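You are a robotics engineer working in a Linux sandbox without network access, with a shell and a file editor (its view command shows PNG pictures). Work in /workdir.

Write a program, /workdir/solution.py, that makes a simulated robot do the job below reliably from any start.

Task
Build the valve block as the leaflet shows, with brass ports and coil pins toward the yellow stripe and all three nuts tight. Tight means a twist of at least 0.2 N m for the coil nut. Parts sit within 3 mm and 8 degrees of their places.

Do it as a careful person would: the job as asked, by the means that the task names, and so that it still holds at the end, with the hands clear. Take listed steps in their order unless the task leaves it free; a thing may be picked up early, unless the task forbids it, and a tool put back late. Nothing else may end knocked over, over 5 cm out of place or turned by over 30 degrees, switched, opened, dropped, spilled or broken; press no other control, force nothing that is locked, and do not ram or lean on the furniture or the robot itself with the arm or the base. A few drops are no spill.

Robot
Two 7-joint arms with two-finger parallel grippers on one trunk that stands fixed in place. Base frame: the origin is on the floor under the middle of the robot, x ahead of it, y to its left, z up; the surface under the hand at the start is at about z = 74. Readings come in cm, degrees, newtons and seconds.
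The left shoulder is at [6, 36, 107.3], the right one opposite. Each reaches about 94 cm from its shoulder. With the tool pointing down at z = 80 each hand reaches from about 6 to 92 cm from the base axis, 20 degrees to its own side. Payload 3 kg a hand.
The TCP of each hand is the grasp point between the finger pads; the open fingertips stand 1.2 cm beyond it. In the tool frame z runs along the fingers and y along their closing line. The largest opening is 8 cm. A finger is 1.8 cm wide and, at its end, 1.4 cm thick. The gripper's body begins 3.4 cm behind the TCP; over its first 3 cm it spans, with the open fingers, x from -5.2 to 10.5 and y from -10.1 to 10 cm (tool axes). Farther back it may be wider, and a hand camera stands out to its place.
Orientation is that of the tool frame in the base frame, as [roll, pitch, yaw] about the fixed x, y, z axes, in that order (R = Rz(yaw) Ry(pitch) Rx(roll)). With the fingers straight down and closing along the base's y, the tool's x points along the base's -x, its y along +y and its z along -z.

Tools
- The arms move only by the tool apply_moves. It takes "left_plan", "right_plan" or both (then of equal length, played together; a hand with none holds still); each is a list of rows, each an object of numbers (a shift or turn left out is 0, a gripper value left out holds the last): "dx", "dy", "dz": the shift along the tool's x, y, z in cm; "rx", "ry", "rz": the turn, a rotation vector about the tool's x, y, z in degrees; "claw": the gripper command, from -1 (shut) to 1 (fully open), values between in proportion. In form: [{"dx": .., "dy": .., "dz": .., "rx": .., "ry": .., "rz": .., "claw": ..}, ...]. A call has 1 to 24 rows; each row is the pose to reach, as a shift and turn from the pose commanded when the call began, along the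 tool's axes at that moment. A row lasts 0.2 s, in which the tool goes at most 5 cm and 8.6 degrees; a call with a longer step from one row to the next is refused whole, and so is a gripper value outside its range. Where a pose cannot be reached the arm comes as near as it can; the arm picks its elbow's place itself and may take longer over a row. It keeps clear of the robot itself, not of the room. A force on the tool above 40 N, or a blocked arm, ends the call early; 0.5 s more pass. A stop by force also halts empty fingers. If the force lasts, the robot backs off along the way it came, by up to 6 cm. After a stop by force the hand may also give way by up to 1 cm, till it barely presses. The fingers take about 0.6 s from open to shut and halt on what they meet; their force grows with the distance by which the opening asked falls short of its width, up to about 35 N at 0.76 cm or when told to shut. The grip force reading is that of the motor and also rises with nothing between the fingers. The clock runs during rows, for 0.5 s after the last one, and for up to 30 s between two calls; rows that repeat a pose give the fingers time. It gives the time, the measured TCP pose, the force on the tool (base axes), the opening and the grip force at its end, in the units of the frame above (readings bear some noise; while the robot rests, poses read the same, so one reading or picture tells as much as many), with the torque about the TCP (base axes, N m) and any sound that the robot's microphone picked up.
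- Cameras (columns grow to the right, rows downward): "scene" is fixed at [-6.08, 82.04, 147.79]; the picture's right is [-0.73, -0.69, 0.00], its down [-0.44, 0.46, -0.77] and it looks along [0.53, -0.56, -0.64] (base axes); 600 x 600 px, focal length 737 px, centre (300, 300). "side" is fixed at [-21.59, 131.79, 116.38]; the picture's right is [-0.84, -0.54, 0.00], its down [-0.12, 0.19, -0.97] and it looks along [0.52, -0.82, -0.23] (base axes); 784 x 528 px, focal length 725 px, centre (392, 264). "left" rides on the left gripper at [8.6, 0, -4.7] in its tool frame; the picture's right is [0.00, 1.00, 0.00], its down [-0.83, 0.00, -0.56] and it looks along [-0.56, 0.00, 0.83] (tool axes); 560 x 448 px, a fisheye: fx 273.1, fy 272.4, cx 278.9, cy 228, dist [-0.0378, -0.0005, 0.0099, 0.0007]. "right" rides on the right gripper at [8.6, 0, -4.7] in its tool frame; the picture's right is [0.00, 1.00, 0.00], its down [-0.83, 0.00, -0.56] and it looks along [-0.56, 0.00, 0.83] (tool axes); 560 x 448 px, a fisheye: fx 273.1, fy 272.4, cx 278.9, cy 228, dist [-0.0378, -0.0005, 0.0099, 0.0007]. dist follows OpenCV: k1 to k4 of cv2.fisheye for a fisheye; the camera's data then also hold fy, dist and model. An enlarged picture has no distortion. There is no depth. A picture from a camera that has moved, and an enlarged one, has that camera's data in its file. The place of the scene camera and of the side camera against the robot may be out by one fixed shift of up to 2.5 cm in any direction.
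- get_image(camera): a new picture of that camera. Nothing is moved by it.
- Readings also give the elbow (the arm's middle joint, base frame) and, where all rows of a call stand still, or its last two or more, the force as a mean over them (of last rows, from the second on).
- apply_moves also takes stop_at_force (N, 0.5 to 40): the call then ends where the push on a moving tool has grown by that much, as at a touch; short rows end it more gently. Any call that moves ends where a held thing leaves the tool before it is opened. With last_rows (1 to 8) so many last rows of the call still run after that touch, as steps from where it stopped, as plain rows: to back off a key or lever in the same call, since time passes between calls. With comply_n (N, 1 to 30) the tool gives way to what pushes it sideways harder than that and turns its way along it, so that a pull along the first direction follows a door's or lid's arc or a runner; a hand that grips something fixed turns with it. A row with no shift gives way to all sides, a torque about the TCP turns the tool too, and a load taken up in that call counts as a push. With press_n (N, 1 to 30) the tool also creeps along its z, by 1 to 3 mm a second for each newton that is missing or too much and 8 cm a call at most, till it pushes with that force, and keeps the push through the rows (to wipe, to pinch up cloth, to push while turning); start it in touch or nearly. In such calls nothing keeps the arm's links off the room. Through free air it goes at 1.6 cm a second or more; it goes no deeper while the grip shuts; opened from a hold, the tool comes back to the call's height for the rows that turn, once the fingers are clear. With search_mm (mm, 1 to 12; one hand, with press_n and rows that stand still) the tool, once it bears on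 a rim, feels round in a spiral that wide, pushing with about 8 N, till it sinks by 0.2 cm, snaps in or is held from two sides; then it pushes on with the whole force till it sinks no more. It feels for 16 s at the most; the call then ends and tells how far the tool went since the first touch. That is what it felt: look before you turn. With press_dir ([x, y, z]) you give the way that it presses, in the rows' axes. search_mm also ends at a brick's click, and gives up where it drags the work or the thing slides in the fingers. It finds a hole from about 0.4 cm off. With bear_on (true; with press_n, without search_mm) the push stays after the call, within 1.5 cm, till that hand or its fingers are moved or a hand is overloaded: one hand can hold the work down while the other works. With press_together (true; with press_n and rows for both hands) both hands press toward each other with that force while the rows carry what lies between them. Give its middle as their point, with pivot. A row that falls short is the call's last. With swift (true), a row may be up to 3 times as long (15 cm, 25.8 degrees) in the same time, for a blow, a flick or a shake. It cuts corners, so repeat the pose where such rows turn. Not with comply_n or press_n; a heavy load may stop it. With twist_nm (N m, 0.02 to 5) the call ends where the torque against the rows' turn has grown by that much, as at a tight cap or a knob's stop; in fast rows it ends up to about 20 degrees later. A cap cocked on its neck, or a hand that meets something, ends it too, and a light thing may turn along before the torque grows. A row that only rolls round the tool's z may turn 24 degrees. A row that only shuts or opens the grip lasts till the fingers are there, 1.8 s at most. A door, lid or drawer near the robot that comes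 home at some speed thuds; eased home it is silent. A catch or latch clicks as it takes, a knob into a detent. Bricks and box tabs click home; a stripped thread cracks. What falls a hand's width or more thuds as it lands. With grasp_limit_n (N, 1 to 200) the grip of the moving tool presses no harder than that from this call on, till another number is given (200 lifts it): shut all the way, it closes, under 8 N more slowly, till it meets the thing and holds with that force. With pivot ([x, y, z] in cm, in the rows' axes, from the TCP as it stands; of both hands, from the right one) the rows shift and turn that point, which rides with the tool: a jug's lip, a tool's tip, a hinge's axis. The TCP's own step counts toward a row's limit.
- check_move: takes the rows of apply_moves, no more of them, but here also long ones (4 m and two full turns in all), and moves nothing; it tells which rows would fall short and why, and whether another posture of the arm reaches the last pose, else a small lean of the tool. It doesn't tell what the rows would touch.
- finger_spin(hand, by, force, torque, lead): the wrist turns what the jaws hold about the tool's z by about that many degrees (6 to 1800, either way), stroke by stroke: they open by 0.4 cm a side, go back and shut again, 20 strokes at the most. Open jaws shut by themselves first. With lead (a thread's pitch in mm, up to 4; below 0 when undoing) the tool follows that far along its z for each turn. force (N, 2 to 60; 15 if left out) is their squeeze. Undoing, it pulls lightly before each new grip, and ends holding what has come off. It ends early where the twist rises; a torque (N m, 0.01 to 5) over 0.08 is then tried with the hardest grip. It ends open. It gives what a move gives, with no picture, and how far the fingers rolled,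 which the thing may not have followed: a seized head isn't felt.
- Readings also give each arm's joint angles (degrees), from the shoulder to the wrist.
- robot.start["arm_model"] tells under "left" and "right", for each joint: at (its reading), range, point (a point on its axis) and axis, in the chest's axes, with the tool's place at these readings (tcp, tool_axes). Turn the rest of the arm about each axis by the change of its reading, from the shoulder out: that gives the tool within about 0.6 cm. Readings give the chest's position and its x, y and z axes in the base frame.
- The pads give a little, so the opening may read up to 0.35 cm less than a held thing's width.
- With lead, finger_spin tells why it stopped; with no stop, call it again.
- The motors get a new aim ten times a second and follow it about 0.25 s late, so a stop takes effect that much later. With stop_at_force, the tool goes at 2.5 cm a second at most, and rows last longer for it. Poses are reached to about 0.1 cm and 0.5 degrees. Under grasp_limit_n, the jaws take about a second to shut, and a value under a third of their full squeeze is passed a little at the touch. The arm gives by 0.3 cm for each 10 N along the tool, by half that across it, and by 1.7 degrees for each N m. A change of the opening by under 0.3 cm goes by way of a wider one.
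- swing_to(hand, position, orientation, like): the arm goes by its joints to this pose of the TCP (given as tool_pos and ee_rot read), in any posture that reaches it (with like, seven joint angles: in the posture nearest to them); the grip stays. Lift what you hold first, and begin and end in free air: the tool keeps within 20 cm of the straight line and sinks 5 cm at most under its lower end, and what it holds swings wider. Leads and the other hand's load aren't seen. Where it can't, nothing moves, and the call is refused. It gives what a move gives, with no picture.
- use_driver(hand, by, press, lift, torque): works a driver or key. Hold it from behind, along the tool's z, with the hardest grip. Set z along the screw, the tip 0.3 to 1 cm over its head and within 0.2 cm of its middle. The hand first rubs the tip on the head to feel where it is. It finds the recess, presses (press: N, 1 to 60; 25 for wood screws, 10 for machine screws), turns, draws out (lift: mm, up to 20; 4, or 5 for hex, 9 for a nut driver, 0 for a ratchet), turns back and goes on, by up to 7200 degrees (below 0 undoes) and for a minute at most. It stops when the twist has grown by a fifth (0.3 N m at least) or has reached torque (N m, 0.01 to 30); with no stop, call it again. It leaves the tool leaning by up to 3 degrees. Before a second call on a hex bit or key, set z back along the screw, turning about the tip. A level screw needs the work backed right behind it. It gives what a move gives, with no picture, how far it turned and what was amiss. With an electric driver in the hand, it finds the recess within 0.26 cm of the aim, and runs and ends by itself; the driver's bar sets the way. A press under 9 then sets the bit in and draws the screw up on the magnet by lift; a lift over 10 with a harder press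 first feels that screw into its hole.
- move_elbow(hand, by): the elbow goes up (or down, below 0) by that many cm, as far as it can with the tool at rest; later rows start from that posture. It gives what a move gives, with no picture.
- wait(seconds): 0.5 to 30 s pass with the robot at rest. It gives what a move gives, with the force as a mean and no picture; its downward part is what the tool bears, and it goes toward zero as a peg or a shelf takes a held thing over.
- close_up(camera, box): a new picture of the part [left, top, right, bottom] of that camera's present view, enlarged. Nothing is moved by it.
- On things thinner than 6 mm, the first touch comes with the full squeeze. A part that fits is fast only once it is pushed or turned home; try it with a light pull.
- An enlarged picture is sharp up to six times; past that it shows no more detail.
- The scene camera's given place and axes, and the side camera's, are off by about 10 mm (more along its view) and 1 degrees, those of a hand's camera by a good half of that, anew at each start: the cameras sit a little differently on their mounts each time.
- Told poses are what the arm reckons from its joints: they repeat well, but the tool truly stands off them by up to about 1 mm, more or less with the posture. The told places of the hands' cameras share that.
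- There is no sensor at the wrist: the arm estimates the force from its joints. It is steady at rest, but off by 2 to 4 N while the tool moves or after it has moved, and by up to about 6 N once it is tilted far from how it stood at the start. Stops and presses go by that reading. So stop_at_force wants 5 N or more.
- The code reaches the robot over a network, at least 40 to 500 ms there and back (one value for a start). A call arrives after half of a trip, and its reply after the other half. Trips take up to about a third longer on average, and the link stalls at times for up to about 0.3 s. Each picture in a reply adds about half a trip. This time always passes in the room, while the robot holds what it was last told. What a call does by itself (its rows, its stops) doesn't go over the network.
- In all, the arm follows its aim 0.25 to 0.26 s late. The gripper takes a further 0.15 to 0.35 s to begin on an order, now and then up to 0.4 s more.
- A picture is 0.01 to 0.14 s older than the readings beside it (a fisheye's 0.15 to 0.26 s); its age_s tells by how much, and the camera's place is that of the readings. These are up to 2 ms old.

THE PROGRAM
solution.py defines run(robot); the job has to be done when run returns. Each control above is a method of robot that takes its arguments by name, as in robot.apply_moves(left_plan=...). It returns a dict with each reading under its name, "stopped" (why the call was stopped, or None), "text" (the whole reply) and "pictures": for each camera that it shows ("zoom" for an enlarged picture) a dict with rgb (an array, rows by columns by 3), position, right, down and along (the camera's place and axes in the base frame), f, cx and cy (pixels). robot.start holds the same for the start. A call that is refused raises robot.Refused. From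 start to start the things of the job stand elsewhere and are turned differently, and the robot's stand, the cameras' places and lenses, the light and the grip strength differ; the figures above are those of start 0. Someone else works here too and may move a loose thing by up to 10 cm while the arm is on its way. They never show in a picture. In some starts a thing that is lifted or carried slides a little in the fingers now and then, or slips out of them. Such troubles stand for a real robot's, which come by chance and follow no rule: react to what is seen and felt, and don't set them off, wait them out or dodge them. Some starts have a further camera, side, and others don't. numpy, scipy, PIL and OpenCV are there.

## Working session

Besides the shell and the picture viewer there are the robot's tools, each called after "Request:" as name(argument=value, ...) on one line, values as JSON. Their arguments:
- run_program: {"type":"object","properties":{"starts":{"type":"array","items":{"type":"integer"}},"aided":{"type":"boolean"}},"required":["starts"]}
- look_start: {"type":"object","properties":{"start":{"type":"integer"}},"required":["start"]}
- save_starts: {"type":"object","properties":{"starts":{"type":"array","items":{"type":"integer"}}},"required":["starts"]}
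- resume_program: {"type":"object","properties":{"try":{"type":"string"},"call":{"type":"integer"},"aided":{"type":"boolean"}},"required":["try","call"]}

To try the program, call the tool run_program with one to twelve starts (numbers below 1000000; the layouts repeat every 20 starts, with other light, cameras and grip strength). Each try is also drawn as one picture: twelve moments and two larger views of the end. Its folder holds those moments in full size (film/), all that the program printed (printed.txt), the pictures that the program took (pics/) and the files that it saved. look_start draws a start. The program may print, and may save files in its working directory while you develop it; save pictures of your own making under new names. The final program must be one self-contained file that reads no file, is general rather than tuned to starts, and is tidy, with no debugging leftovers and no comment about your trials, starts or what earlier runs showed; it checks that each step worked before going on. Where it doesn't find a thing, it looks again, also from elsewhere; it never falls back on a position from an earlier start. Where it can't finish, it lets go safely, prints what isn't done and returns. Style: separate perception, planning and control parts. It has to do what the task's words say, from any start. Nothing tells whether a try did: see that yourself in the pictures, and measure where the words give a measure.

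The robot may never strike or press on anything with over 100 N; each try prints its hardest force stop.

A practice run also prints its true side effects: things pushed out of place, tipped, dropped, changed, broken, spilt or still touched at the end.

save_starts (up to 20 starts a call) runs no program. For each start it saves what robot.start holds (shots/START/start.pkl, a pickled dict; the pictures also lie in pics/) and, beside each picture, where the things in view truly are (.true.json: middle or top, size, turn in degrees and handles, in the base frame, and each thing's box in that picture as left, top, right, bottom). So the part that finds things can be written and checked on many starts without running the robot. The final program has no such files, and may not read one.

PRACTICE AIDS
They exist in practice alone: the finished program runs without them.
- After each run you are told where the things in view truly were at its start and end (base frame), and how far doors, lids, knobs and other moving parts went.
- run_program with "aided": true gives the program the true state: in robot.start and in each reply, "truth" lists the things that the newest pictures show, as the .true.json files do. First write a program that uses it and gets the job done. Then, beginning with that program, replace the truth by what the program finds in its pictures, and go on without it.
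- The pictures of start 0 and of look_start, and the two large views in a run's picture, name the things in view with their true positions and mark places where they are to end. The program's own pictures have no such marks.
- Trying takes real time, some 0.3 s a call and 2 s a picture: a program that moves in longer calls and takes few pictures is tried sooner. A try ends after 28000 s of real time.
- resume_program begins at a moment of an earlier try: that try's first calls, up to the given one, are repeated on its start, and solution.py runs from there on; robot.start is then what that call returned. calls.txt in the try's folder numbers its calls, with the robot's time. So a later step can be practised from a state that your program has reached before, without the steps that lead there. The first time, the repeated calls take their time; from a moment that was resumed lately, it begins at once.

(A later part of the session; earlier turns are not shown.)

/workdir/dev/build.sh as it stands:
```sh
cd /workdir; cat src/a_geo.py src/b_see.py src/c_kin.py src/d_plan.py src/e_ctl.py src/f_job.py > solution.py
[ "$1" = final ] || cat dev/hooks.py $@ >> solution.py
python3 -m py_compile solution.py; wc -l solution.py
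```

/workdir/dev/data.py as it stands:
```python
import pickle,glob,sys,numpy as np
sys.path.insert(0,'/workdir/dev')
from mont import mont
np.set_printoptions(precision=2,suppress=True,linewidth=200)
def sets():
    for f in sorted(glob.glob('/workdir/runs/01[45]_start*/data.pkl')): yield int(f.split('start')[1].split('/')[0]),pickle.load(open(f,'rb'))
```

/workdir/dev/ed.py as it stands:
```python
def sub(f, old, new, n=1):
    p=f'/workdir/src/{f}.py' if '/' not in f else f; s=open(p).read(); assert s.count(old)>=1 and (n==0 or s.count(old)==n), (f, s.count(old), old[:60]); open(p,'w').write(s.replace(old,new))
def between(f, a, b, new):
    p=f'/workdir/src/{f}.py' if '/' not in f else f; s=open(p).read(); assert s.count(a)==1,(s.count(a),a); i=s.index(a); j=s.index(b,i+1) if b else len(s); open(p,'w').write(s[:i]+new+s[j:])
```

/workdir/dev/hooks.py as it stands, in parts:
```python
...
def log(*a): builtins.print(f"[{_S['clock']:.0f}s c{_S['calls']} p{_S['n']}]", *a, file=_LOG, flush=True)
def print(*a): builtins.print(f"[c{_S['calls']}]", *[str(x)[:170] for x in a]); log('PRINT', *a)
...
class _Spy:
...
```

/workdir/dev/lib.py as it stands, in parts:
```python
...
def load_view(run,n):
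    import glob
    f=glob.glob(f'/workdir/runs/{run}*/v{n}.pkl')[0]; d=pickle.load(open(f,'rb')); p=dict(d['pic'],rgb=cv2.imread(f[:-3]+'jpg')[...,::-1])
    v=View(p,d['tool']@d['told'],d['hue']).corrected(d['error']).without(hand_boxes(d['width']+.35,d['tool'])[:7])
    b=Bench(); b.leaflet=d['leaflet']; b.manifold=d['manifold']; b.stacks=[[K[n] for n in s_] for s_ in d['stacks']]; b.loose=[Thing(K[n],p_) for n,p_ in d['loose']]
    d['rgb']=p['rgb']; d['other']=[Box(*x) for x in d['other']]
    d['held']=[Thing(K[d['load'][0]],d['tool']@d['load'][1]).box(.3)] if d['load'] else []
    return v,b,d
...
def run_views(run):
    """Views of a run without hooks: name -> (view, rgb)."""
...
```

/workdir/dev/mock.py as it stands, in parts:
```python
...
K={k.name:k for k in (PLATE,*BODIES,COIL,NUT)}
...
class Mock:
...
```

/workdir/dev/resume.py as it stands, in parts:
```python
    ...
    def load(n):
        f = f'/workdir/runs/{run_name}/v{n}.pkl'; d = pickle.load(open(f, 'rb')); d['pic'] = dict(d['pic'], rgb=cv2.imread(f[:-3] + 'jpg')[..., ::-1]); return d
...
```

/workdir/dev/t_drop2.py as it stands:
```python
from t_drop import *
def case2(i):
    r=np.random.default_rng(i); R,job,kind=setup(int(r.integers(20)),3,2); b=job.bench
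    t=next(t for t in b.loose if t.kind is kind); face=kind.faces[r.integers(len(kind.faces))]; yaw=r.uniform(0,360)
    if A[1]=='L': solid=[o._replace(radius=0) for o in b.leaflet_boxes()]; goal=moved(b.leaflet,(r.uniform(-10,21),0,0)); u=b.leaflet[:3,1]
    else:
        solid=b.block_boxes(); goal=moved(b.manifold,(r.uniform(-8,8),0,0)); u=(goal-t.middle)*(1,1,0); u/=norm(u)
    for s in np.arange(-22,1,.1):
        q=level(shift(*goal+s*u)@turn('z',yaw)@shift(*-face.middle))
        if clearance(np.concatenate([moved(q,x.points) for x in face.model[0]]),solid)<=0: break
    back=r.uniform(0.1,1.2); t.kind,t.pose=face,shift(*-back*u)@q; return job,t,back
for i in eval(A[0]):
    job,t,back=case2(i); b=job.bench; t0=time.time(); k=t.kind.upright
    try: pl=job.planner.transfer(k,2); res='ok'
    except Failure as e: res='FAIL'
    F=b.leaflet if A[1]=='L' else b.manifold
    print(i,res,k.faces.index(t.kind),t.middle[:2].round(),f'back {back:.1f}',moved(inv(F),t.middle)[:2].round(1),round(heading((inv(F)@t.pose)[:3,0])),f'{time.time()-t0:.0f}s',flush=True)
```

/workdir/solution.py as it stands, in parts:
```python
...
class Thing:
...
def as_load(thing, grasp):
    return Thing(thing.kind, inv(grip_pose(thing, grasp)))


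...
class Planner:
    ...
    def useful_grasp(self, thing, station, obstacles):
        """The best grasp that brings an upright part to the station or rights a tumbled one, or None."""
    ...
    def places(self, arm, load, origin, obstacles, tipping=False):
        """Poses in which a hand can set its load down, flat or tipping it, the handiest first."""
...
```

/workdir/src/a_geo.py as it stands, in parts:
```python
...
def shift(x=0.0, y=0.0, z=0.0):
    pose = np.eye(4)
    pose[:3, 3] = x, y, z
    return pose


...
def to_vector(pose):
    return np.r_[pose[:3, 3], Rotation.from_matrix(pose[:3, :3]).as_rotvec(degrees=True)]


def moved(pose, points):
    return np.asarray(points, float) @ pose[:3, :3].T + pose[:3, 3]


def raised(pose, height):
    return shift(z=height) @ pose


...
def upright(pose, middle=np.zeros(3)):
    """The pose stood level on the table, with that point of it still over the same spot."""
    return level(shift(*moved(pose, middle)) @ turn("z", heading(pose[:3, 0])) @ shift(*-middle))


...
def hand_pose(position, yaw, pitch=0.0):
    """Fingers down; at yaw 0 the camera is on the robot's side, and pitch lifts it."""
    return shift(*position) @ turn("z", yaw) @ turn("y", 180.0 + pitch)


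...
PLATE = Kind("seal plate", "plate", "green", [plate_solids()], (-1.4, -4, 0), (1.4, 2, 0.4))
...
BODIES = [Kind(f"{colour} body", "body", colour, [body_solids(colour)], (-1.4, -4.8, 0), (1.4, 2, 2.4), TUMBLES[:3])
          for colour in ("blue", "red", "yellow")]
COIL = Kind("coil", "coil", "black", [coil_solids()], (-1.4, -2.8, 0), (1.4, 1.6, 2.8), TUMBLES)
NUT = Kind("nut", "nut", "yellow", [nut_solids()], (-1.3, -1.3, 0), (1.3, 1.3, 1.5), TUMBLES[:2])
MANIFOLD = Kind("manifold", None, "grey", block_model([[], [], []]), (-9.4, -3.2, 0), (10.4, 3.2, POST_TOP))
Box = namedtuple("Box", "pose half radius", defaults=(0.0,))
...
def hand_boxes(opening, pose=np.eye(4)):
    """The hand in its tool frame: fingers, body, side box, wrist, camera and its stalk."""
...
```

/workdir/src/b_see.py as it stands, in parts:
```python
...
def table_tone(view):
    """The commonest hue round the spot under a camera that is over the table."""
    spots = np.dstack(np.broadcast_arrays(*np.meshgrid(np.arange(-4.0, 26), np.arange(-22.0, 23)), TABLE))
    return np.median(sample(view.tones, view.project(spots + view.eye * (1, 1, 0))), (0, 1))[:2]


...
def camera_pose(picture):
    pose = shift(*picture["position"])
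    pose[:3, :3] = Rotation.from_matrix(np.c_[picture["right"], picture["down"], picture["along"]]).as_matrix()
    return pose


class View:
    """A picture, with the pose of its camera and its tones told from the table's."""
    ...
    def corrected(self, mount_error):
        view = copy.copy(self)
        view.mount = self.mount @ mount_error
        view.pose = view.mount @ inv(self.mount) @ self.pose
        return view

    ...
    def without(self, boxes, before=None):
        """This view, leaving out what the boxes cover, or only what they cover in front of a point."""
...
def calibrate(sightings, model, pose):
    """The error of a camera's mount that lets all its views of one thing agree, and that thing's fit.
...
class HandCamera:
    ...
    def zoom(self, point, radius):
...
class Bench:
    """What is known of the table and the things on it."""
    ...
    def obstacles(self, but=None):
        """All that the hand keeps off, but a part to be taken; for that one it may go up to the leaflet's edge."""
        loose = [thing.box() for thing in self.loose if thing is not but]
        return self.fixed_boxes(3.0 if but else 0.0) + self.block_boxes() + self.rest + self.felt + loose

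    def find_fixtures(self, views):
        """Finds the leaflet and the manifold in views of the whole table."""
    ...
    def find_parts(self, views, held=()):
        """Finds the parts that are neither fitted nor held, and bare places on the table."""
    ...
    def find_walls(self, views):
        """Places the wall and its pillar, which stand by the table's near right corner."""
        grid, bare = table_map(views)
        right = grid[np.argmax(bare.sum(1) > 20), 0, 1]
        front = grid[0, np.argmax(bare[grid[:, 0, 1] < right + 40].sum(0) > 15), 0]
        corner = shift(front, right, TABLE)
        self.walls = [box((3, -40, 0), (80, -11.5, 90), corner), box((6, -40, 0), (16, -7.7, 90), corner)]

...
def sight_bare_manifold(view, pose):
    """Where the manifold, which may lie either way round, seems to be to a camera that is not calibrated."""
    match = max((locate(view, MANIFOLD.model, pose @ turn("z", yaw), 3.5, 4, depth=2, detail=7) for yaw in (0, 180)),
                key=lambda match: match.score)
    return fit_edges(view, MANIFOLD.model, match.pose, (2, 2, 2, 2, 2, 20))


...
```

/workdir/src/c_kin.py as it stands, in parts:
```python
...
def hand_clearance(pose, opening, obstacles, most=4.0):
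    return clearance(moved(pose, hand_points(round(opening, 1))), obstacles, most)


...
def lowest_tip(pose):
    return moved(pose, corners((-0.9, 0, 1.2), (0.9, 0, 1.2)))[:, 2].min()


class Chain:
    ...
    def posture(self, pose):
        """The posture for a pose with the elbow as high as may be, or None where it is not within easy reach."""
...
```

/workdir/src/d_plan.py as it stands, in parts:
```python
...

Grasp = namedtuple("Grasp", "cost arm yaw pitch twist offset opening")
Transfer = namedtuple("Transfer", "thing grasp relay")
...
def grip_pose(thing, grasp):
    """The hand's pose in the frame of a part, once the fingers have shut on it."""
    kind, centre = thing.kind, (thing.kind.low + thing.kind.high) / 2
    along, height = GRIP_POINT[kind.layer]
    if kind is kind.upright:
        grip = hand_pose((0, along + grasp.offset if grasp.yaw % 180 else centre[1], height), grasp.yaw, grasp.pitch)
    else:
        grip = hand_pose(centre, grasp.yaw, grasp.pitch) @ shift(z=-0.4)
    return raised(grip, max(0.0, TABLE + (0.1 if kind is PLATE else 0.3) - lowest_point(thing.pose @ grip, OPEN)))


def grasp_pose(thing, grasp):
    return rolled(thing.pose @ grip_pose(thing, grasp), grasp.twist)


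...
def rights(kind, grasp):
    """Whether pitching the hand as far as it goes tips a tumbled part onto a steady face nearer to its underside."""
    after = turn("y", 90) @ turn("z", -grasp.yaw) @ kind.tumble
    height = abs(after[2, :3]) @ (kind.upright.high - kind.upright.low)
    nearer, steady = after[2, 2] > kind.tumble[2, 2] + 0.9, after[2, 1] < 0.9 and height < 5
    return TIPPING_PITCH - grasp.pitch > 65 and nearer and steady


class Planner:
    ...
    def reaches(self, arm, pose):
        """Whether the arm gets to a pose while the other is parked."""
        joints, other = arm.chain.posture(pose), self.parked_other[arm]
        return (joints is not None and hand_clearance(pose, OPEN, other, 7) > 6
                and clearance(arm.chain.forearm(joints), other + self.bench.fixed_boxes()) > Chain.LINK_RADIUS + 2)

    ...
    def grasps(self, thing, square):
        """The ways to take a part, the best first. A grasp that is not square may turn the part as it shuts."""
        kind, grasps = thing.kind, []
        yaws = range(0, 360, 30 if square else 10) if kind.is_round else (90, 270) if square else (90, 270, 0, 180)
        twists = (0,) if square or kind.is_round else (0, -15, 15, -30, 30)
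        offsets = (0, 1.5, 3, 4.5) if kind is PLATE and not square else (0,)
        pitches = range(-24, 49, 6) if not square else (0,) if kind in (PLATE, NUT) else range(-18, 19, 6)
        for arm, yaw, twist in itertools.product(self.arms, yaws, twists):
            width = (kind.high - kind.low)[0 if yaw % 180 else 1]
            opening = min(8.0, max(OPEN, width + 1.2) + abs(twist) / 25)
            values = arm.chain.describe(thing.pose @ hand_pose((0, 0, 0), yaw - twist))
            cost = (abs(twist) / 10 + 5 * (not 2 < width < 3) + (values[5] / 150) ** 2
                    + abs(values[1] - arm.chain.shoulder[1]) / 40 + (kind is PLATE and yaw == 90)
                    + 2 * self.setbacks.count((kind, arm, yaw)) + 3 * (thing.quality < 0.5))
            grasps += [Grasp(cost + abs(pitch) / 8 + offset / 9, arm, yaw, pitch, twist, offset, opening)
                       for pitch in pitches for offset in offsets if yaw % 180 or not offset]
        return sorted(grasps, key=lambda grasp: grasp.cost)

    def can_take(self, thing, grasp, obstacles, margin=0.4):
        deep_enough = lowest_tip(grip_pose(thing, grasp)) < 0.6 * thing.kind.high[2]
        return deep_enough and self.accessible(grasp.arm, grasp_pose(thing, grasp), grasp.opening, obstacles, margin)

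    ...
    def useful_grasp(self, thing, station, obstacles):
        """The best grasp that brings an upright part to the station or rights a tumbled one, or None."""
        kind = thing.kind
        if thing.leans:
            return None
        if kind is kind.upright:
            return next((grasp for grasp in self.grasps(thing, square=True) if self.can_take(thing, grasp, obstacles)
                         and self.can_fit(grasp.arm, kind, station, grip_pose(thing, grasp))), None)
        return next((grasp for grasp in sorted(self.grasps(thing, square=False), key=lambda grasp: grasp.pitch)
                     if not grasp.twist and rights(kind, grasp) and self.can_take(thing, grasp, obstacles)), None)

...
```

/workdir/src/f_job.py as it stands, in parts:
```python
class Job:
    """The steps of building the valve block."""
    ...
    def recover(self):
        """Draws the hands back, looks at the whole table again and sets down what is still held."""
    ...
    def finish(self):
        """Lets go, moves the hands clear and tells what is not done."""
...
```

```bash
cd /workdir/dev; cp ../src/d_plan.py /tmp/d_plan.bak; cat > e1.py <<'EOF'
from ed import *
sub('d_plan','''        grip = hand_pose((0, along + grasp.offset if grasp.yaw % 180 else centre[1], height), grasp.yaw, grasp.pitch)
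    else:
        grip = hand_pose(centre, grasp.yaw, grasp.pitch) @ shift(z=-0.4)
''','''        grip = hand_pose((0, along + grasp.offset if grasp.yaw % 180 else centre[1], height), grasp.yaw, grasp.pitch)
    else:
        grip = hand_pose(centre, grasp.yaw, grasp.pitch) @ shift(z=-0.4)
    grip = grip @ shift(grasp.aside)
''')
sub('d_plan','"cost arm yaw pitch twist offset opening"','"cost arm yaw pitch twist offset aside opening"')
sub('d_plan','''        pitches = range(-24''','''        asides = (0, -0.5, 0.5) if kind.upright is NUT and not square else (0,)
        pitches = range(-24''')
sub('d_plan','''            grasps += [Grasp(cost + abs(pitch) / 8 + offset / 9, arm, yaw, pitch, twist, offset, opening)
                       for pitch in pitches for offset in offsets if yaw % 180 or not offset]
''','''            for pitch, offset, aside in itertools.product(pitches, offsets if yaw % 180 else (0,), asides):
                extra = abs(pitch) / 8 + offset / 9 + 6 * abs(aside)
                grasps.append(Grasp(cost + extra, arm, yaw, pitch, twist, offset, aside, opening))
''')
sub('d_plan','''if not grasp.twist and rights(kind, grasp) and self.can_take(thing, grasp, obstacles)), None)''','''if not grasp.twist and not grasp.aside and rights(kind, grasp)
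                     and self.can_take(thing, grasp, obstacles)), None)''')
EOF
python3 e1.py; (timeout 350 python3 t_drop2.py 'range(60)' L > /tmp/a.txt 2>&1 & timeout 350 python3 t_drop2.py 'range(60)' M > /tmp/b.txt 2>&1; wait); for f in a b; do echo $f ok $(grep -c " ok " /tmp/$f.txt) fail $(grep -c FAIL /tmp/$f.txt); grep -v " ok " /tmp/$f.txt; done; cat /tmp/a.txt /tmp/b.txt | awk '{print $NF}' | sort -n | tail -2; sed -n '/^def sight_lying/,/^def sight_in_hand/p' ../src/b_see.py; sed -n '474,480p' ../src/b_see.py
```

```text
a ok 54 fail 6
7 FAIL 1 [64.  2.] back 0.3 [14.  -1.5] 58 1s
23 FAIL 2 [64. 24.] back 0.2 [-6. -1.] -43 1s
28 FAIL 2 [91. -1.] back 0.1 [13.7 -0.9] 40 1s
45 FAIL 1 [63.  2.] back 1.0 [13.7 -2.2] -75 1s
53 FAIL 0 [65. 13.] back 1.1 [ 0.3 -2.1] -16 1s
55 FAIL 2 [72. 23.] back 0.4 [-3.2 -1.2] 44 1s
b ok 53 fail 7
10 FAIL 2 [54.  5.] back 0.3 [-6.8  4.2] -72 1s
11 FAIL 0 [57. 19.] back 0.1 [-3.5 -4.5] 168 1s
21 FAIL 2 [48.  7.] back 0.2 [ 2.7 -4.7] -52 1s
28 FAIL 2 [67.  5.] back 0.1 [-3.2 -4.5] -134 1s
37 FAIL 2 [62. 18.] back 0.9 [-3.   5.1] 49 1s
47 FAIL 2 [40. 14.] back 0.2 [ 2.  -4.7] -50 1s
52 FAIL 1 [49. 15.] back 0.1 [-2.8 -4.5] 176 1s
2s
2s
def sight_lying(view, faces, point):
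    """The likeliest way in which a part that shows at about that point lies flat on one of these faces."""
    sightings = [Sighting(0.0, 0.0, faces[0], shift(*(point - faces[0].middle)))]
    for kind in faces:
        yaws, spin = ((0,), 0) if kind.is_round else ((0, 90, 180, 270), 42)
        for height, yaw in itertools.product(resting_heights(kind), yaws):
            guess = level(shift(*point) @ turn("z", yaw) @ shift(*-kind.middle), height)
            match = locate(view, kind.model, guess, 2.5, spin, colour=kind.colour)
            if match.quality > 0.35:
                sightings.append(judged(view, kind, match.pose))
    return max(sightings, key=lambda sighting: sighting.merit)


def sight_leaning(view, flat):
    """How a part leans on something, where that explains the picture better than its lying flat."""
    kind, pose = flat.kind, flat.pose
    for step in (16, 6):
        poses = [pose @ shift(*kind.middle) @ to_pose((0, 0, 0, *angles)) @ shift(*-kind.middle)
                 for angles in itertools.product((0, -step, step), (0, -step, step), (0, -step / 2, step / 2))]
        pose = match_model(view, kind.model, poses, 0.8, kind.colour).pose
        _, quality, pose = locate(view, kind.model, pose, 0.5, 0, depth=1.0, colour=kind.colour)
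    leaning = judged(view, kind, pose, (1, 1, 1, 20, 20, 20))
    better = quality > 0.5 and leaning.merit > flat.merit and leaning.agreement > flat.agreement + 0.08
    return leaning if better and Thing(kind, leaning.pose).leans else flat


def sight_bare_manifold(view, pose):
    """Where the manifold, which may lie either way round, seems to be to a camera that is not calibrated."""
    match = max((locate(view, MANIFOLD.model, pose @ turn("z", yaw), 3.5, 4, depth=2, detail=7) for yaw in (0, 180)),
                key=lambda match: match.score)
    return fit_edges(view, MANIFOLD.model, match.pose, (2, 2, 2, 2, 2, 20))


def sight_in_hand(view, kind, hand, pose):
    def lies_like(self, other):
        return self.kind is other.kind and near(self.pose, other.pose, 1.6, 20 if other.leans else 8) and (
            other.leans or not self.leans)

    def box(self, margin=0.0):
        return box(self.kind.low - margin, self.kind.high + margin, self.pose)
```

```bash
cd /workdir/dev; grep move_elbow ../runs/049_start3016/calls.txt | awk '{printf "%s ",$1}'; echo; N=$(grep move_elbow ../runs/049_start3016/calls.txt | sed -n 5p | cut -d' ' -f1); sed -n "$((N-8)),${N}p" ../runs/049_start3016/calls.txt | tr '\n' ';'; ls ../runs/049_start3016/pics | grep png | sort -n | head -22 | tr '\n' ' '
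cat > t_z.py <<'EOF'
from lib import *
import json
d='/workdir/runs/049_start3016/pics/'; V=run_views('049_start3016'); S=pickle.load(open('/workdir/shots/3016/start.pkl','rb'))
Z=sorted(glob.glob(d+'*zoom.json'))[:10]; N=sorted(V,key=lambda n:int(n.split('_')[0]))[2:8]
b=Bench(); b.find_fixtures([V[n][0] for n in N]); b.find_walls([V[n][0] for n in N]); out={}
for side,F in (('right',Z[:5]),('left',Z[5:])):
    first=next(n for n in N if side in n); p=dict(json.load(open(d+first+'.json')),rgb=V[first][1]); hue=table_tone(View(p,camera_pose(p),0.))
    tool=shift(*S[side+'_tool_pos']); tool[:3,:3]=Rotation.from_euler('xyz',S[side+'_ee_rot'],degrees=True).as_matrix(); told=inv(tool)@camera_pose(S['pictures'][side]); s=[]
    for f in F:
        p=dict(json.load(open(f)),rgb=cv2.imread(f[:-4]+'png')[...,::-1]); v=View(p,camera_pose(p),hue).without(hand_boxes(4.75,camera_pose(p)@inv(told))[:7]); fit=sight_bare_manifold(v,b.manifold); s.append((v,fit.pose))
    e,fit=calibrate(s,MANIFOLD.model,upright(s[0][1])); print(side,to_vector(e),fit.agreement,to_vector(fit.pose)); out[side]=(e,hue); b.manifold=fit.pose
vs=[V[n][0].corrected(out[n.split('_')[1]][0]) for n in N]; b.find_parts(vs)
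pickle.dump(dict(cams=out,manifold=b.manifold,walls=[tuple(x) for x in b.walls],rest=[tuple(x) for x in b.rest],leaflet=b.leaflet),open('s3016.pkl','wb'))
EOF
python3 t_z.py
cat > x8.py <<'EOF'

def run(robot):
    t = time.time(); spy = _Spy(robot); now = dict(robot.start); spy.start = pickle.load(open('/workdir/shots/3016/start.pkl', 'rb')); D = pickle.load(open('/workdir/dev/s3016.pkl', 'rb'))
    job = Job(spy); b = job.bench
    for a in job.arms:
        a.readings.update(now); a.aim = a.pose; a.camera.error, a.camera.table_hue = D['cams'][a.side]
    b.manifold, b.leaflet, b.walls, b.rest = D['manifold'], D['leaflet'], [Box(*x) for x in D['walls']], [Box(*x) for x in D['rest']]
    for a in job.arms: a.chain.walls = b.walls
    b.stacks = [[PLATE, BODIES[0], COIL, NUT], [PLATE, BODIES[1], COIL, NUT], [PLATE, BODIES[2], COIL]]
    try: job.recover(); job.fit(NUT, 2); job.finish()
    except Exception: builtins.print(traceback.format_exc()[-900:]); log(traceback.format_exc())
    builtins.print('END', [len(s) for s in b.stacks], f"{time.time() - t:.0f}s real")
EOF
sh build.sh dev/x8.py
```

```text
74 75 198 199 441 442 465 466 488 489 511 512 536 537 559 560 582 583 
433 1010.2 s close_up;434 1013.2 s apply_moves;435 1015.2 s apply_moves;436 1016.9 s apply_moves;437 1017.2 s close_up;438 1020.4 s apply_moves;439 1021.7 s apply_moves;440 1023.3 s apply_moves;441 1024.4 s move_elbow;000_left.png 000_right.png 000_scene.png 000_side.png 003_left.png 006_left.png 008_left.png 015_right.png 018_right.png 020_right.png 023_zoom.png 028_zoom.png 031_zoom.png 033_zoom.png 038_zoom.png 045_zoom.png 048_zoom.png 050_zoom.png 053_zoom.png 055_zoom.png 060_zoom.png 065_zoom.png right [ 0.8   0.49 -0.02  0.69 -0.05 -0.49] 0.6166318578709816 [ 45.25   9.89  74.     0.     0.   -56.57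]
left [-0.95 -0.68  0.54 -0.49 -0.03  0.12] 0.7103340802035487 [ 45.25   9.84  74.01   0.     0.   -57.26]
2108 solution.py
```

Request:
resume_program(try="049_start3016", call=440)

```text
start 3016: the program ran to its end; ended at 1437 s after 210 calls; force stops 0; side effects: none; picture: runs/051_start3016/film.png
truly, at the start (base frame, cm): valve manifold middle [45.6, 9.3, 78.5], turned -57.0 degrees; seal plate middle [48.0, 35.8, 75.6], turned -110.0 degrees; valve body middle [39.3, 49.1, 75.2], turned -169.0 degrees; solenoid coil middle [44.5, -8.5, 75.4], turned -29.0 degrees; seal plate middle [46.0, 30.0, 75.6], turned -110.0 degrees; valve body middle [71.3, 31.4, 75.2], turned -19.0 degrees; solenoid coil middle [60.4, 7.1, 75.4], turned -141.0 degrees; seal plate middle [43.9, 24.2, 75.6], turned -110.0 degrees; valve body middle [64.2, 54.7, 75.2], turned 135.0 degrees; solenoid coil middle [57.6, -6.9, 75.4], turned -155.0 degrees; coil nut middle [69.5, -11.8, 74.7], turned -34.0 degrees; coil nut middle [70.8, -2.6, 74.7], turned -64.0 degrees; coil nut middle [70.7, -23.9, 74.7], turned -135.0 degrees; leaflet middle [90.4, 18.0, 87.3], turned -93.0 degrees; seal rest middle [46.0, 30.0, 74.7], turned -110.0 degrees
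truly, at the end (base frame, cm): valve manifold middle [45.5, 9.4, 78.5], turned -57.0 degrees; seal plate middle [48.2, 5.2, 77.0], turned -57.0 degrees; valve body middle [41.8, 14.2, 78.4], turned -57.0 degrees; solenoid coil middle [42.5, 14.7, 80.8], turned -57.0 degrees; seal plate middle [42.2, 14.5, 77.0], turned -57.0 degrees; valve body middle [44.9, 9.7, 78.4], turned -57.0 degrees; solenoid coil middle [45.5, 10.1, 80.8], turned -57.0 degrees; seal plate middle [45.3, 9.9, 77.0], turned -57.0 degrees; valve body middle [47.9, 5.1, 78.4], turned -57.0 degrees; solenoid coil middle [48.5, 5.5, 80.8], turned -57.0 degrees; coil nut middle [46.0, 10.4, 83.1], turned -69.0 degrees; coil nut middle [79.4, 9.1, 75.3], turned 57.0 degrees; coil nut middle [43.0, 15.0, 83.1], turned -168.0 degrees; leaflet middle [90.4, 18.0, 87.3], turned -93.0 degrees; seal rest middle [46.0, 30.0, 74.7], turned -110.0 degrees
[c21] Station 3: no hand can get at the nut.
[c48] Station 3: no hand can get at the nut.
[c75] Station 3: no hand can get at the nut.
[c103] Station 3: no hand can get at the nut.
[c129] Station 3: no hand can get at the nut.
[c154] Station 3: no hand can get at the nut.
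[c182] Station 3: no hand can get at the nut.
[c210] Station 3: no hand can get at the nut.
Traceback (most recent call last):
  File "solution.py", line 2106, in run
    try: job.recover(); job.fit(NUT, 2); job.finish()
                        ~~~~~~~^^^^^^^^
  File "solution.py", line 2053, in g
    try: r = f(*a, **k)
             ~^^^^^^^^^
  File "solution.py", line 1989, in fit
    raise Failure(f"the {kind.name} could not be fitted on station {station + 1}")
<run_path>.Failure: the nut could not be fitted on station 3

END [4, 4, 3] 349s real
```

```bash
cd /workdir; cut -c1-230 runs/050*/log.txt | grep -v "change_posture\|fit_edges\|roll " | head -70
```

```text
cut: 'runs/050*/log.txt': No such file or directory
```

```bash
cd /workdir; grep "find_parts\|find_leaflet" runs/051*/log.txt | cut -c1-170 | head -8; cd dev; cat > t_q.py <<'EOF'
import sys; sys.argv=['x','[]']
from mock import *
import collections
R=Mock(16,3016); job=Job(R); D=pickle.load(open('s3016.pkl','rb'))
for n in (7,14,21):
    v,b0,d=load_view('051_start3016',n); b=job.bench; b.__dict__.update({k:x for k,x in b0.__dict__.items() if k!='columns'}); b.walls=[Box(*x) for x in D['walls']]; b.rest=[Box(*x) for x in D['rest']]
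    for a in job.arms: a.chain.walls=b.walls
    t=b.loose[0]; print(t.middle,moved(inv(b.leaflet),t.middle)); P=job.planner; O=b.obstacles(but=t); rows=[]
    for g in P.grasps(t,False):
        p=grasp_pose(t,g); c=min(hand_clearance(raised(p,h),g.opening,O) for h in (0,1.5,3,6,12))
        if c>-.5: rows.append((round(c,2),g.arm.side,g.yaw,g.pitch,g.aside,bool(lowest_tip(grip_pose(t,g))<.6*t.kind.high[2]),[g.arm.chain.posture(raised(p,h)) is not None for h in (0,6,12.5)],[bool(P.reaches(g.arm,raised(p,h))) for h in (0,12.5)]))
    rows.sort(reverse=True); print(len(rows),*rows[:8],sep='\n'); print('reachable',*[r for r in rows if all(r[-1])][:4],sep='\n')
EOF
python3 t_q.py | sed 's/np.float64//'
```

```text
[1048s c18 p6] find_leaflet -> [ 80.27  18.    74.    -0.    -0.   -93.  ] 
[1048s c18 p6] find_parts -> None (nut@[78.58  9.25 74.    0.    0.    0.  ])
[1091s c40 p13] find_leaflet -> [ 80.27  18.    74.    -0.    -0.   -92.  ] 
[1091s c40 p13] find_parts -> None (nut@[79.36  8.95 74.    0.    0.    0.  ])
[1146s c67 p21] find_leaflet -> [ 79.95  18.    74.    -0.    -0.   -92.  ] 
[1146s c67 p21] find_parts -> None (nut@[78.76  9.05 74.    0.    0.    0.  ])
[1203s c95 p29] find_leaflet -> [ 80.27  18.    74.    -0.    -0.   -92.  ] 
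[1203s c95 p29] find_parts -> None (nut@[79.11  8.93 74.    0.    0.    0.  ])
[78.58  9.25 74.92] [ 8.82 -1.23  0.92]
28
((0.24), 'right', 0, -18, 0, True, [False, False, False], [False, False])
((0.24), 'left', 0, -18, 0, True, [True, True, True], [True, True])
((0.15), 'right', 0, -24, 0, True, [False, True, True], [False, True])
((0.15), 'left', 0, -24, 0, True, [True, True, True], [True, True])
((0.08), 'right', 180, 48, 0, True, [True, True, True], [True, True])
((0.08), 'left', 180, 48, 0, True, [True, True, True], [True, True])
((0.04), 'right', 180, 42, 0, True, [True, True, True], [True, True])
((0.04), 'left', 180, 42, 0, True, [True, True, True], [True, True])
reachable
((0.24), 'left', 0, -18, 0, True, [True, True, True], [True, True])
((0.15), 'left', 0, -24, 0, True, [True, True, True], [True, True])
((0.08), 'right', 180, 48, 0, True, [True, True, True], [True, True])
((0.08), 'left', 180, 48, 0, True, [True, True, True], [True, True])
[79.36  8.95 74.92] [ 9.08 -0.6   0.92]
8
((-0.28), 'right', 0, -18, 0, True, [False, False, False], [False, False])
((-0.28), 'left', 0, -18, 0, True, [True, True, True], [True, True])
((-0.42), 'right', 0, -24, 0, True, [False, True, True], [False, True])
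((-0.42), 'left', 0, -24, 0, True, [True, True, True], [True, True])
((-0.43), 'right', 180, 48, 0, True, [True, True, True], [True, True])
((-0.43), 'left', 180, 48, 0, True, [True, True, True], [True, True])
((-0.47), 'right', 180, 42, 0, True, [True, True, True], [True, True])
((-0.47), 'left', 180, 42, 0, True, [True, True, True], [True, True])
reachable
((-0.28), 'left', 0, -18, 0, True, [True, True, True], [True, True])
((-0.42), 'left', 0, -24, 0, True, [True, True, True], [True, True])
((-0.43), 'right', 180, 48, 0, True, [True, True, True], [True, True])
((-0.43), 'left', 180, 48, 0, True, [True, True, True], [True, True])
[79.26  9.18 74.92] [ 8.85 -0.7   0.92]
10
((-0.26), 'right', 210, -18, 0, True, [False, False, False], [False, False])
((-0.26), 'left', 210, -18, 0, True, [True, True, True], [True, True])
((-0.39), 'right', 210, -24, 0, True, [False, False, True], [False, True])
((-0.39), 'left', 210, -24, 0, True, [True, True, True], [True, True])
((-0.4), 'right', 30, 48, 0, True, [True, True, True], [True, True])
((-0.4), 'left', 30, 48, 0, True, [True, True, True], [True, True])
((-0.45), 'right', 220, -18, 0, True, [False, False, False], [False, False])
((-0.45), 'right', 30, 42, 0, True, [True, True, True], [True, True])
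reachable
((-0.26), 'left', 210, -18, 0, True, [True, True, True], [True, True])
((-0.39), 'left', 210, -24, 0, True, [True, True, True], [True, True])
((-0.4), 'right', 30, 48, 0, True, [True, True, True], [True, True])
((-0.4), 'left', 30, 48, 0, True, [True, True, True], [True, True])
```

```bash
cd /workdir/dev; cat > t_q.py <<'EOF'
import sys; sys.argv=['x','[]']
import lib
from mock import *
lib.K.update(K)
R=Mock(16,3016); job=Job(R); D=pickle.load(open('s3016.pkl','rb'))
for n in (7,14,22,30):
    v,b0,d=load_view('051_start3016',n); b=job.bench; b.__dict__.update({k:x for k,x in b0.__dict__.items() if k!='columns'}); b.walls=[Box(*x) for x in D['walls']]; b.rest=[Box(*x) for x in D['rest']]
    for a in job.arms: a.chain.walls=b.walls
    b.loose=[]; V=[load_view('051_start3016',i) for i in range(n-6,n)]; b.find_parts([v.without(d['other']) for v,_,d in V])
    t=b.loose[0]; print(t.middle,moved(inv(b.leaflet),t.middle),len(b.bare_spots)); P=job.planner; O=b.obstacles(but=t)
    for m in (.4,.1):
        G=[g for g in P.grasps(t,False) if P.can_take(t,g,O,m)]; print(m,len(G))
        for g in G[:4]:
            load=as_load(t,g); pl=list(itertools.islice(P.places(g.arm,load,t.pose,O),3)); print('  ',g.arm.side,g[2:],[(p[:3,3].round(),bool(P.useful_grasp(Thing(t.kind,upright(p@load.pose)),2,O))) for p in pl])
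EOF
python3 t_q.py | sed 's/np.float64//; s/array//g'; grep -n "def upright" -A8 ../src/a_geo.py; grep -c aside ../runs/051*/solution.py
```

```text
[78.64  8.97 74.92] [ 9.1  -1.16  0.92] 283
0.4 3
   left (0, -18, 0, 0, 0.5, 4.4) [(([57., 12., 76.]), True), (([57., 12., 76.]), True), (([57., 12., 76.]), True)]
   left (0, -24, 0, 0, 0.5, 4.4) [(([57., 12., 76.]), True), (([57., 12., 76.]), True), (([57., 12., 76.]), True)]
   right (0, -24, 0, 0, 0.5, 4.4) [(([48., -9., 76.]), True), (([48., -9., 76.]), True), (([48., -9., 76.]), True)]
0.1 10
   left (0, -18, 0, 0, 0, 4.4) [(([57., 12., 76.]), True), (([57., 12., 76.]), True), (([57., 12., 76.]), True)]
   left (350, -18, 0, 0, 0.5, 4.4) [(([57., 12., 76.]), True), (([57., 12., 76.]), True), (([57., 12., 76.]), True)]
   left (0, -18, 0, 0, 0.5, 4.4) [(([57., 12., 76.]), True), (([57., 12., 76.]), True), (([57., 12., 76.]), True)]
   left (350, -24, 0, 0, 0.5, 4.4) [(([57., 12., 76.]), True), (([57., 12., 76.]), True), (([57., 12., 76.]), True)]
[79.35  8.94 74.92] [ 9.09 -0.61  0.92] 289
0.4 0
0.1 1
   left (0, -18, 0, 0, 0.5, 4.4) [(([57., 12., 76.]), True), (([57., 12., 76.]), True), (([57., 12., 76.]), True)]
[78.76  9.05 74.92] [ 8.99 -0.88  0.92] 281
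0.4 1
   left (0, -18, 0, 0, 0.5, 4.4) [(([57., 12., 76.]), True), (([57., 12., 76.]), True), (([57., 12., 76.]), True)]
0.1 6
   left (0, -18, 0, 0, 0.5, 4.4) [(([57., 12., 76.]), True), (([57., 12., 76.]), True), (([57., 12., 76.]), True)]
   left (0, -24, 0, 0, 0.5, 4.4) [(([57., 12., 76.]), True), (([57., 12., 76.]), True), (([57., 12., 76.]), True)]
   left (180, 42, 0, 0, -0.5, 4.4) [(([57., 12., 76.]), True), (([57., 12., 76.]), True), (([57., 12., 76.]), True)]
   right (180, 42, 0, 0, -0.5, 4.4) [(([48., -9., 76.]), True), (([48., -9., 76.]), True), (([48., -9., 76.]), True)]
[79.11  8.93 74.92] [ 9.1  -0.85  0.92] 283
0.4 0
0.1 2
   left (0, -18, 0, 0, 0.5, 4.4) [(([57., 12., 76.]), True), (([57., 12., 76.]), True), (([57., 12., 76.]), True)]
   left (0, -24, 0, 0, 0.5, 4.4) [(([57., 12., 76.]), True), (([57., 12., 76.]), True), (([57., 12., 76.]), True)]
84:def upright(pose, middle=np.zeros(3)):
85-    """The pose stood level on the table, with that point of it still over the same spot."""
86-    return level(shift(*moved(pose, middle)) @ turn("z", heading(pose[:3, 0])) @ shift(*-middle))
87-
88-
89-def wrapped(degrees):
90-    return (degrees + 180.0) % 360.0 - 180.0
91-
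92-
13
```

```bash
cd /workdir; ls dev | head -80; cat dev/t_q.py; cat dev/x8.py; cat dev/build.sh
```

```text
C.pkl
base.py
build.sh
cal0.npy
cal0.py
col.py
collect.py
ctx.sh
data.py
drop.sh
drops.py
e1.py
ed.py
ends.py
fc.py
final_v1.py
final_v2.py
final_v3.py
fmax.py
hooks.py
kin.py
layouts.py
lib.py
meas.py
meas2.py
meas3.py
mock.py
mock.sh
mont.py
orth.py
peek.py
probe.py
resume.py
s3016.pkl
slides.py
summ.py
t_a.py
t_arms.py
t_arms2.py
t_arms3.py
t_cal.py
t_drop.py
t_drop2.py
t_face.py
t_face2.py
t_first.py
t_held.py
t_inhand.py
t_k.py
t_light.py
t_light2.py
t_lim.py
t_man.py
t_nutm.py
t_part.py
t_plan.py
t_post.py
t_q.py
t_route.py
t_sp.py
t_start.py
t_sur.py
t_sv.py
t_tight.py
t_v.py
t_w.py
t_why.py
t_wide.py
t_x.py
t_y.py
t_z.py
tw.py
tw2.py
tw3.py
x1.py
x2.py
x3.py
x4.py
x5.py
x6.py
import sys; sys.argv=['x','[]']
import lib
from mock import *
lib.K.update(K)
R=Mock(16,3016); job=Job(R); D=pickle.load(open('s3016.pkl','rb'))
for n in (7,14,22,30):
    v,b0,d=load_view('051_start3016',n); b=job.bench; b.__dict__.update({k:x for k,x in b0.__dict__.items() if k!='columns'}); b.walls=[Box(*x) for x in D['walls']]; b.rest=[Box(*x) for x in D['rest']]
    for a in job.arms: a.chain.walls=b.walls
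    b.loose=[]; V=[load_view('051_start3016',i) for i in range(n-6,n)]; b.find_parts([v.without(d['other']) for v,_,d in V])
    t=b.loose[0]; print(t.middle,moved(inv(b.leaflet),t.middle),len(b.bare_spots)); P=job.planner; O=b.obstacles(but=t)
    for m in (.4,.1):
        G=[g for g in P.grasps(t,False) if P.can_take(t,g,O,m)]; print(m,len(G))
        for g in G[:4]:
            load=as_load(t,g); pl=list(itertools.islice(P.places(g.arm,load,t.pose,O),3)); print('  ',g.arm.side,g[2:],[(p[:3,3].round(),bool(P.useful_grasp(Thing(t.kind,upright(p@load.pose)),2,O))) for p in pl])

def run(robot):
    t = time.time(); spy = _Spy(robot); now = dict(robot.start); spy.start = pickle.load(open('/workdir/shots/3016/start.pkl', 'rb')); D = pickle.load(open('/workdir/dev/s3016.pkl', 'rb'))
    job = Job(spy); b = job.bench
    for a in job.arms:
        a.readings.update(now); a.aim = a.pose; a.camera.error, a.camera.table_hue = D['cams'][a.side]
    b.manifold, b.leaflet, b.walls, b.rest = D['manifold'], D['leaflet'], [Box(*x) for x in D['walls']], [Box(*x) for x in D['rest']]
    for a in job.arms: a.chain.walls = b.walls
    b.stacks = [[PLATE, BODIES[0], COIL, NUT], [PLATE, BODIES[1], COIL, NUT], [PLATE, BODIES[2], COIL]]
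    try: job.recover(); job.fit(NUT, 2); job.finish()
    except Exception: builtins.print(traceback.format_exc()[-900:]); log(traceback.format_exc())
    builtins.print('END', [len(s) for s in b.stacks], f"{time.time() - t:.0f}s real")
cd /workdir; cat src/a_geo.py src/b_see.py src/c_kin.py src/d_plan.py src/e_ctl.py src/f_job.py > solution.py
[ "$1" = final ] || cat dev/hooks.py $@ >> solution.py
python3 -m py_compile solution.py; wc -l solution.py
```

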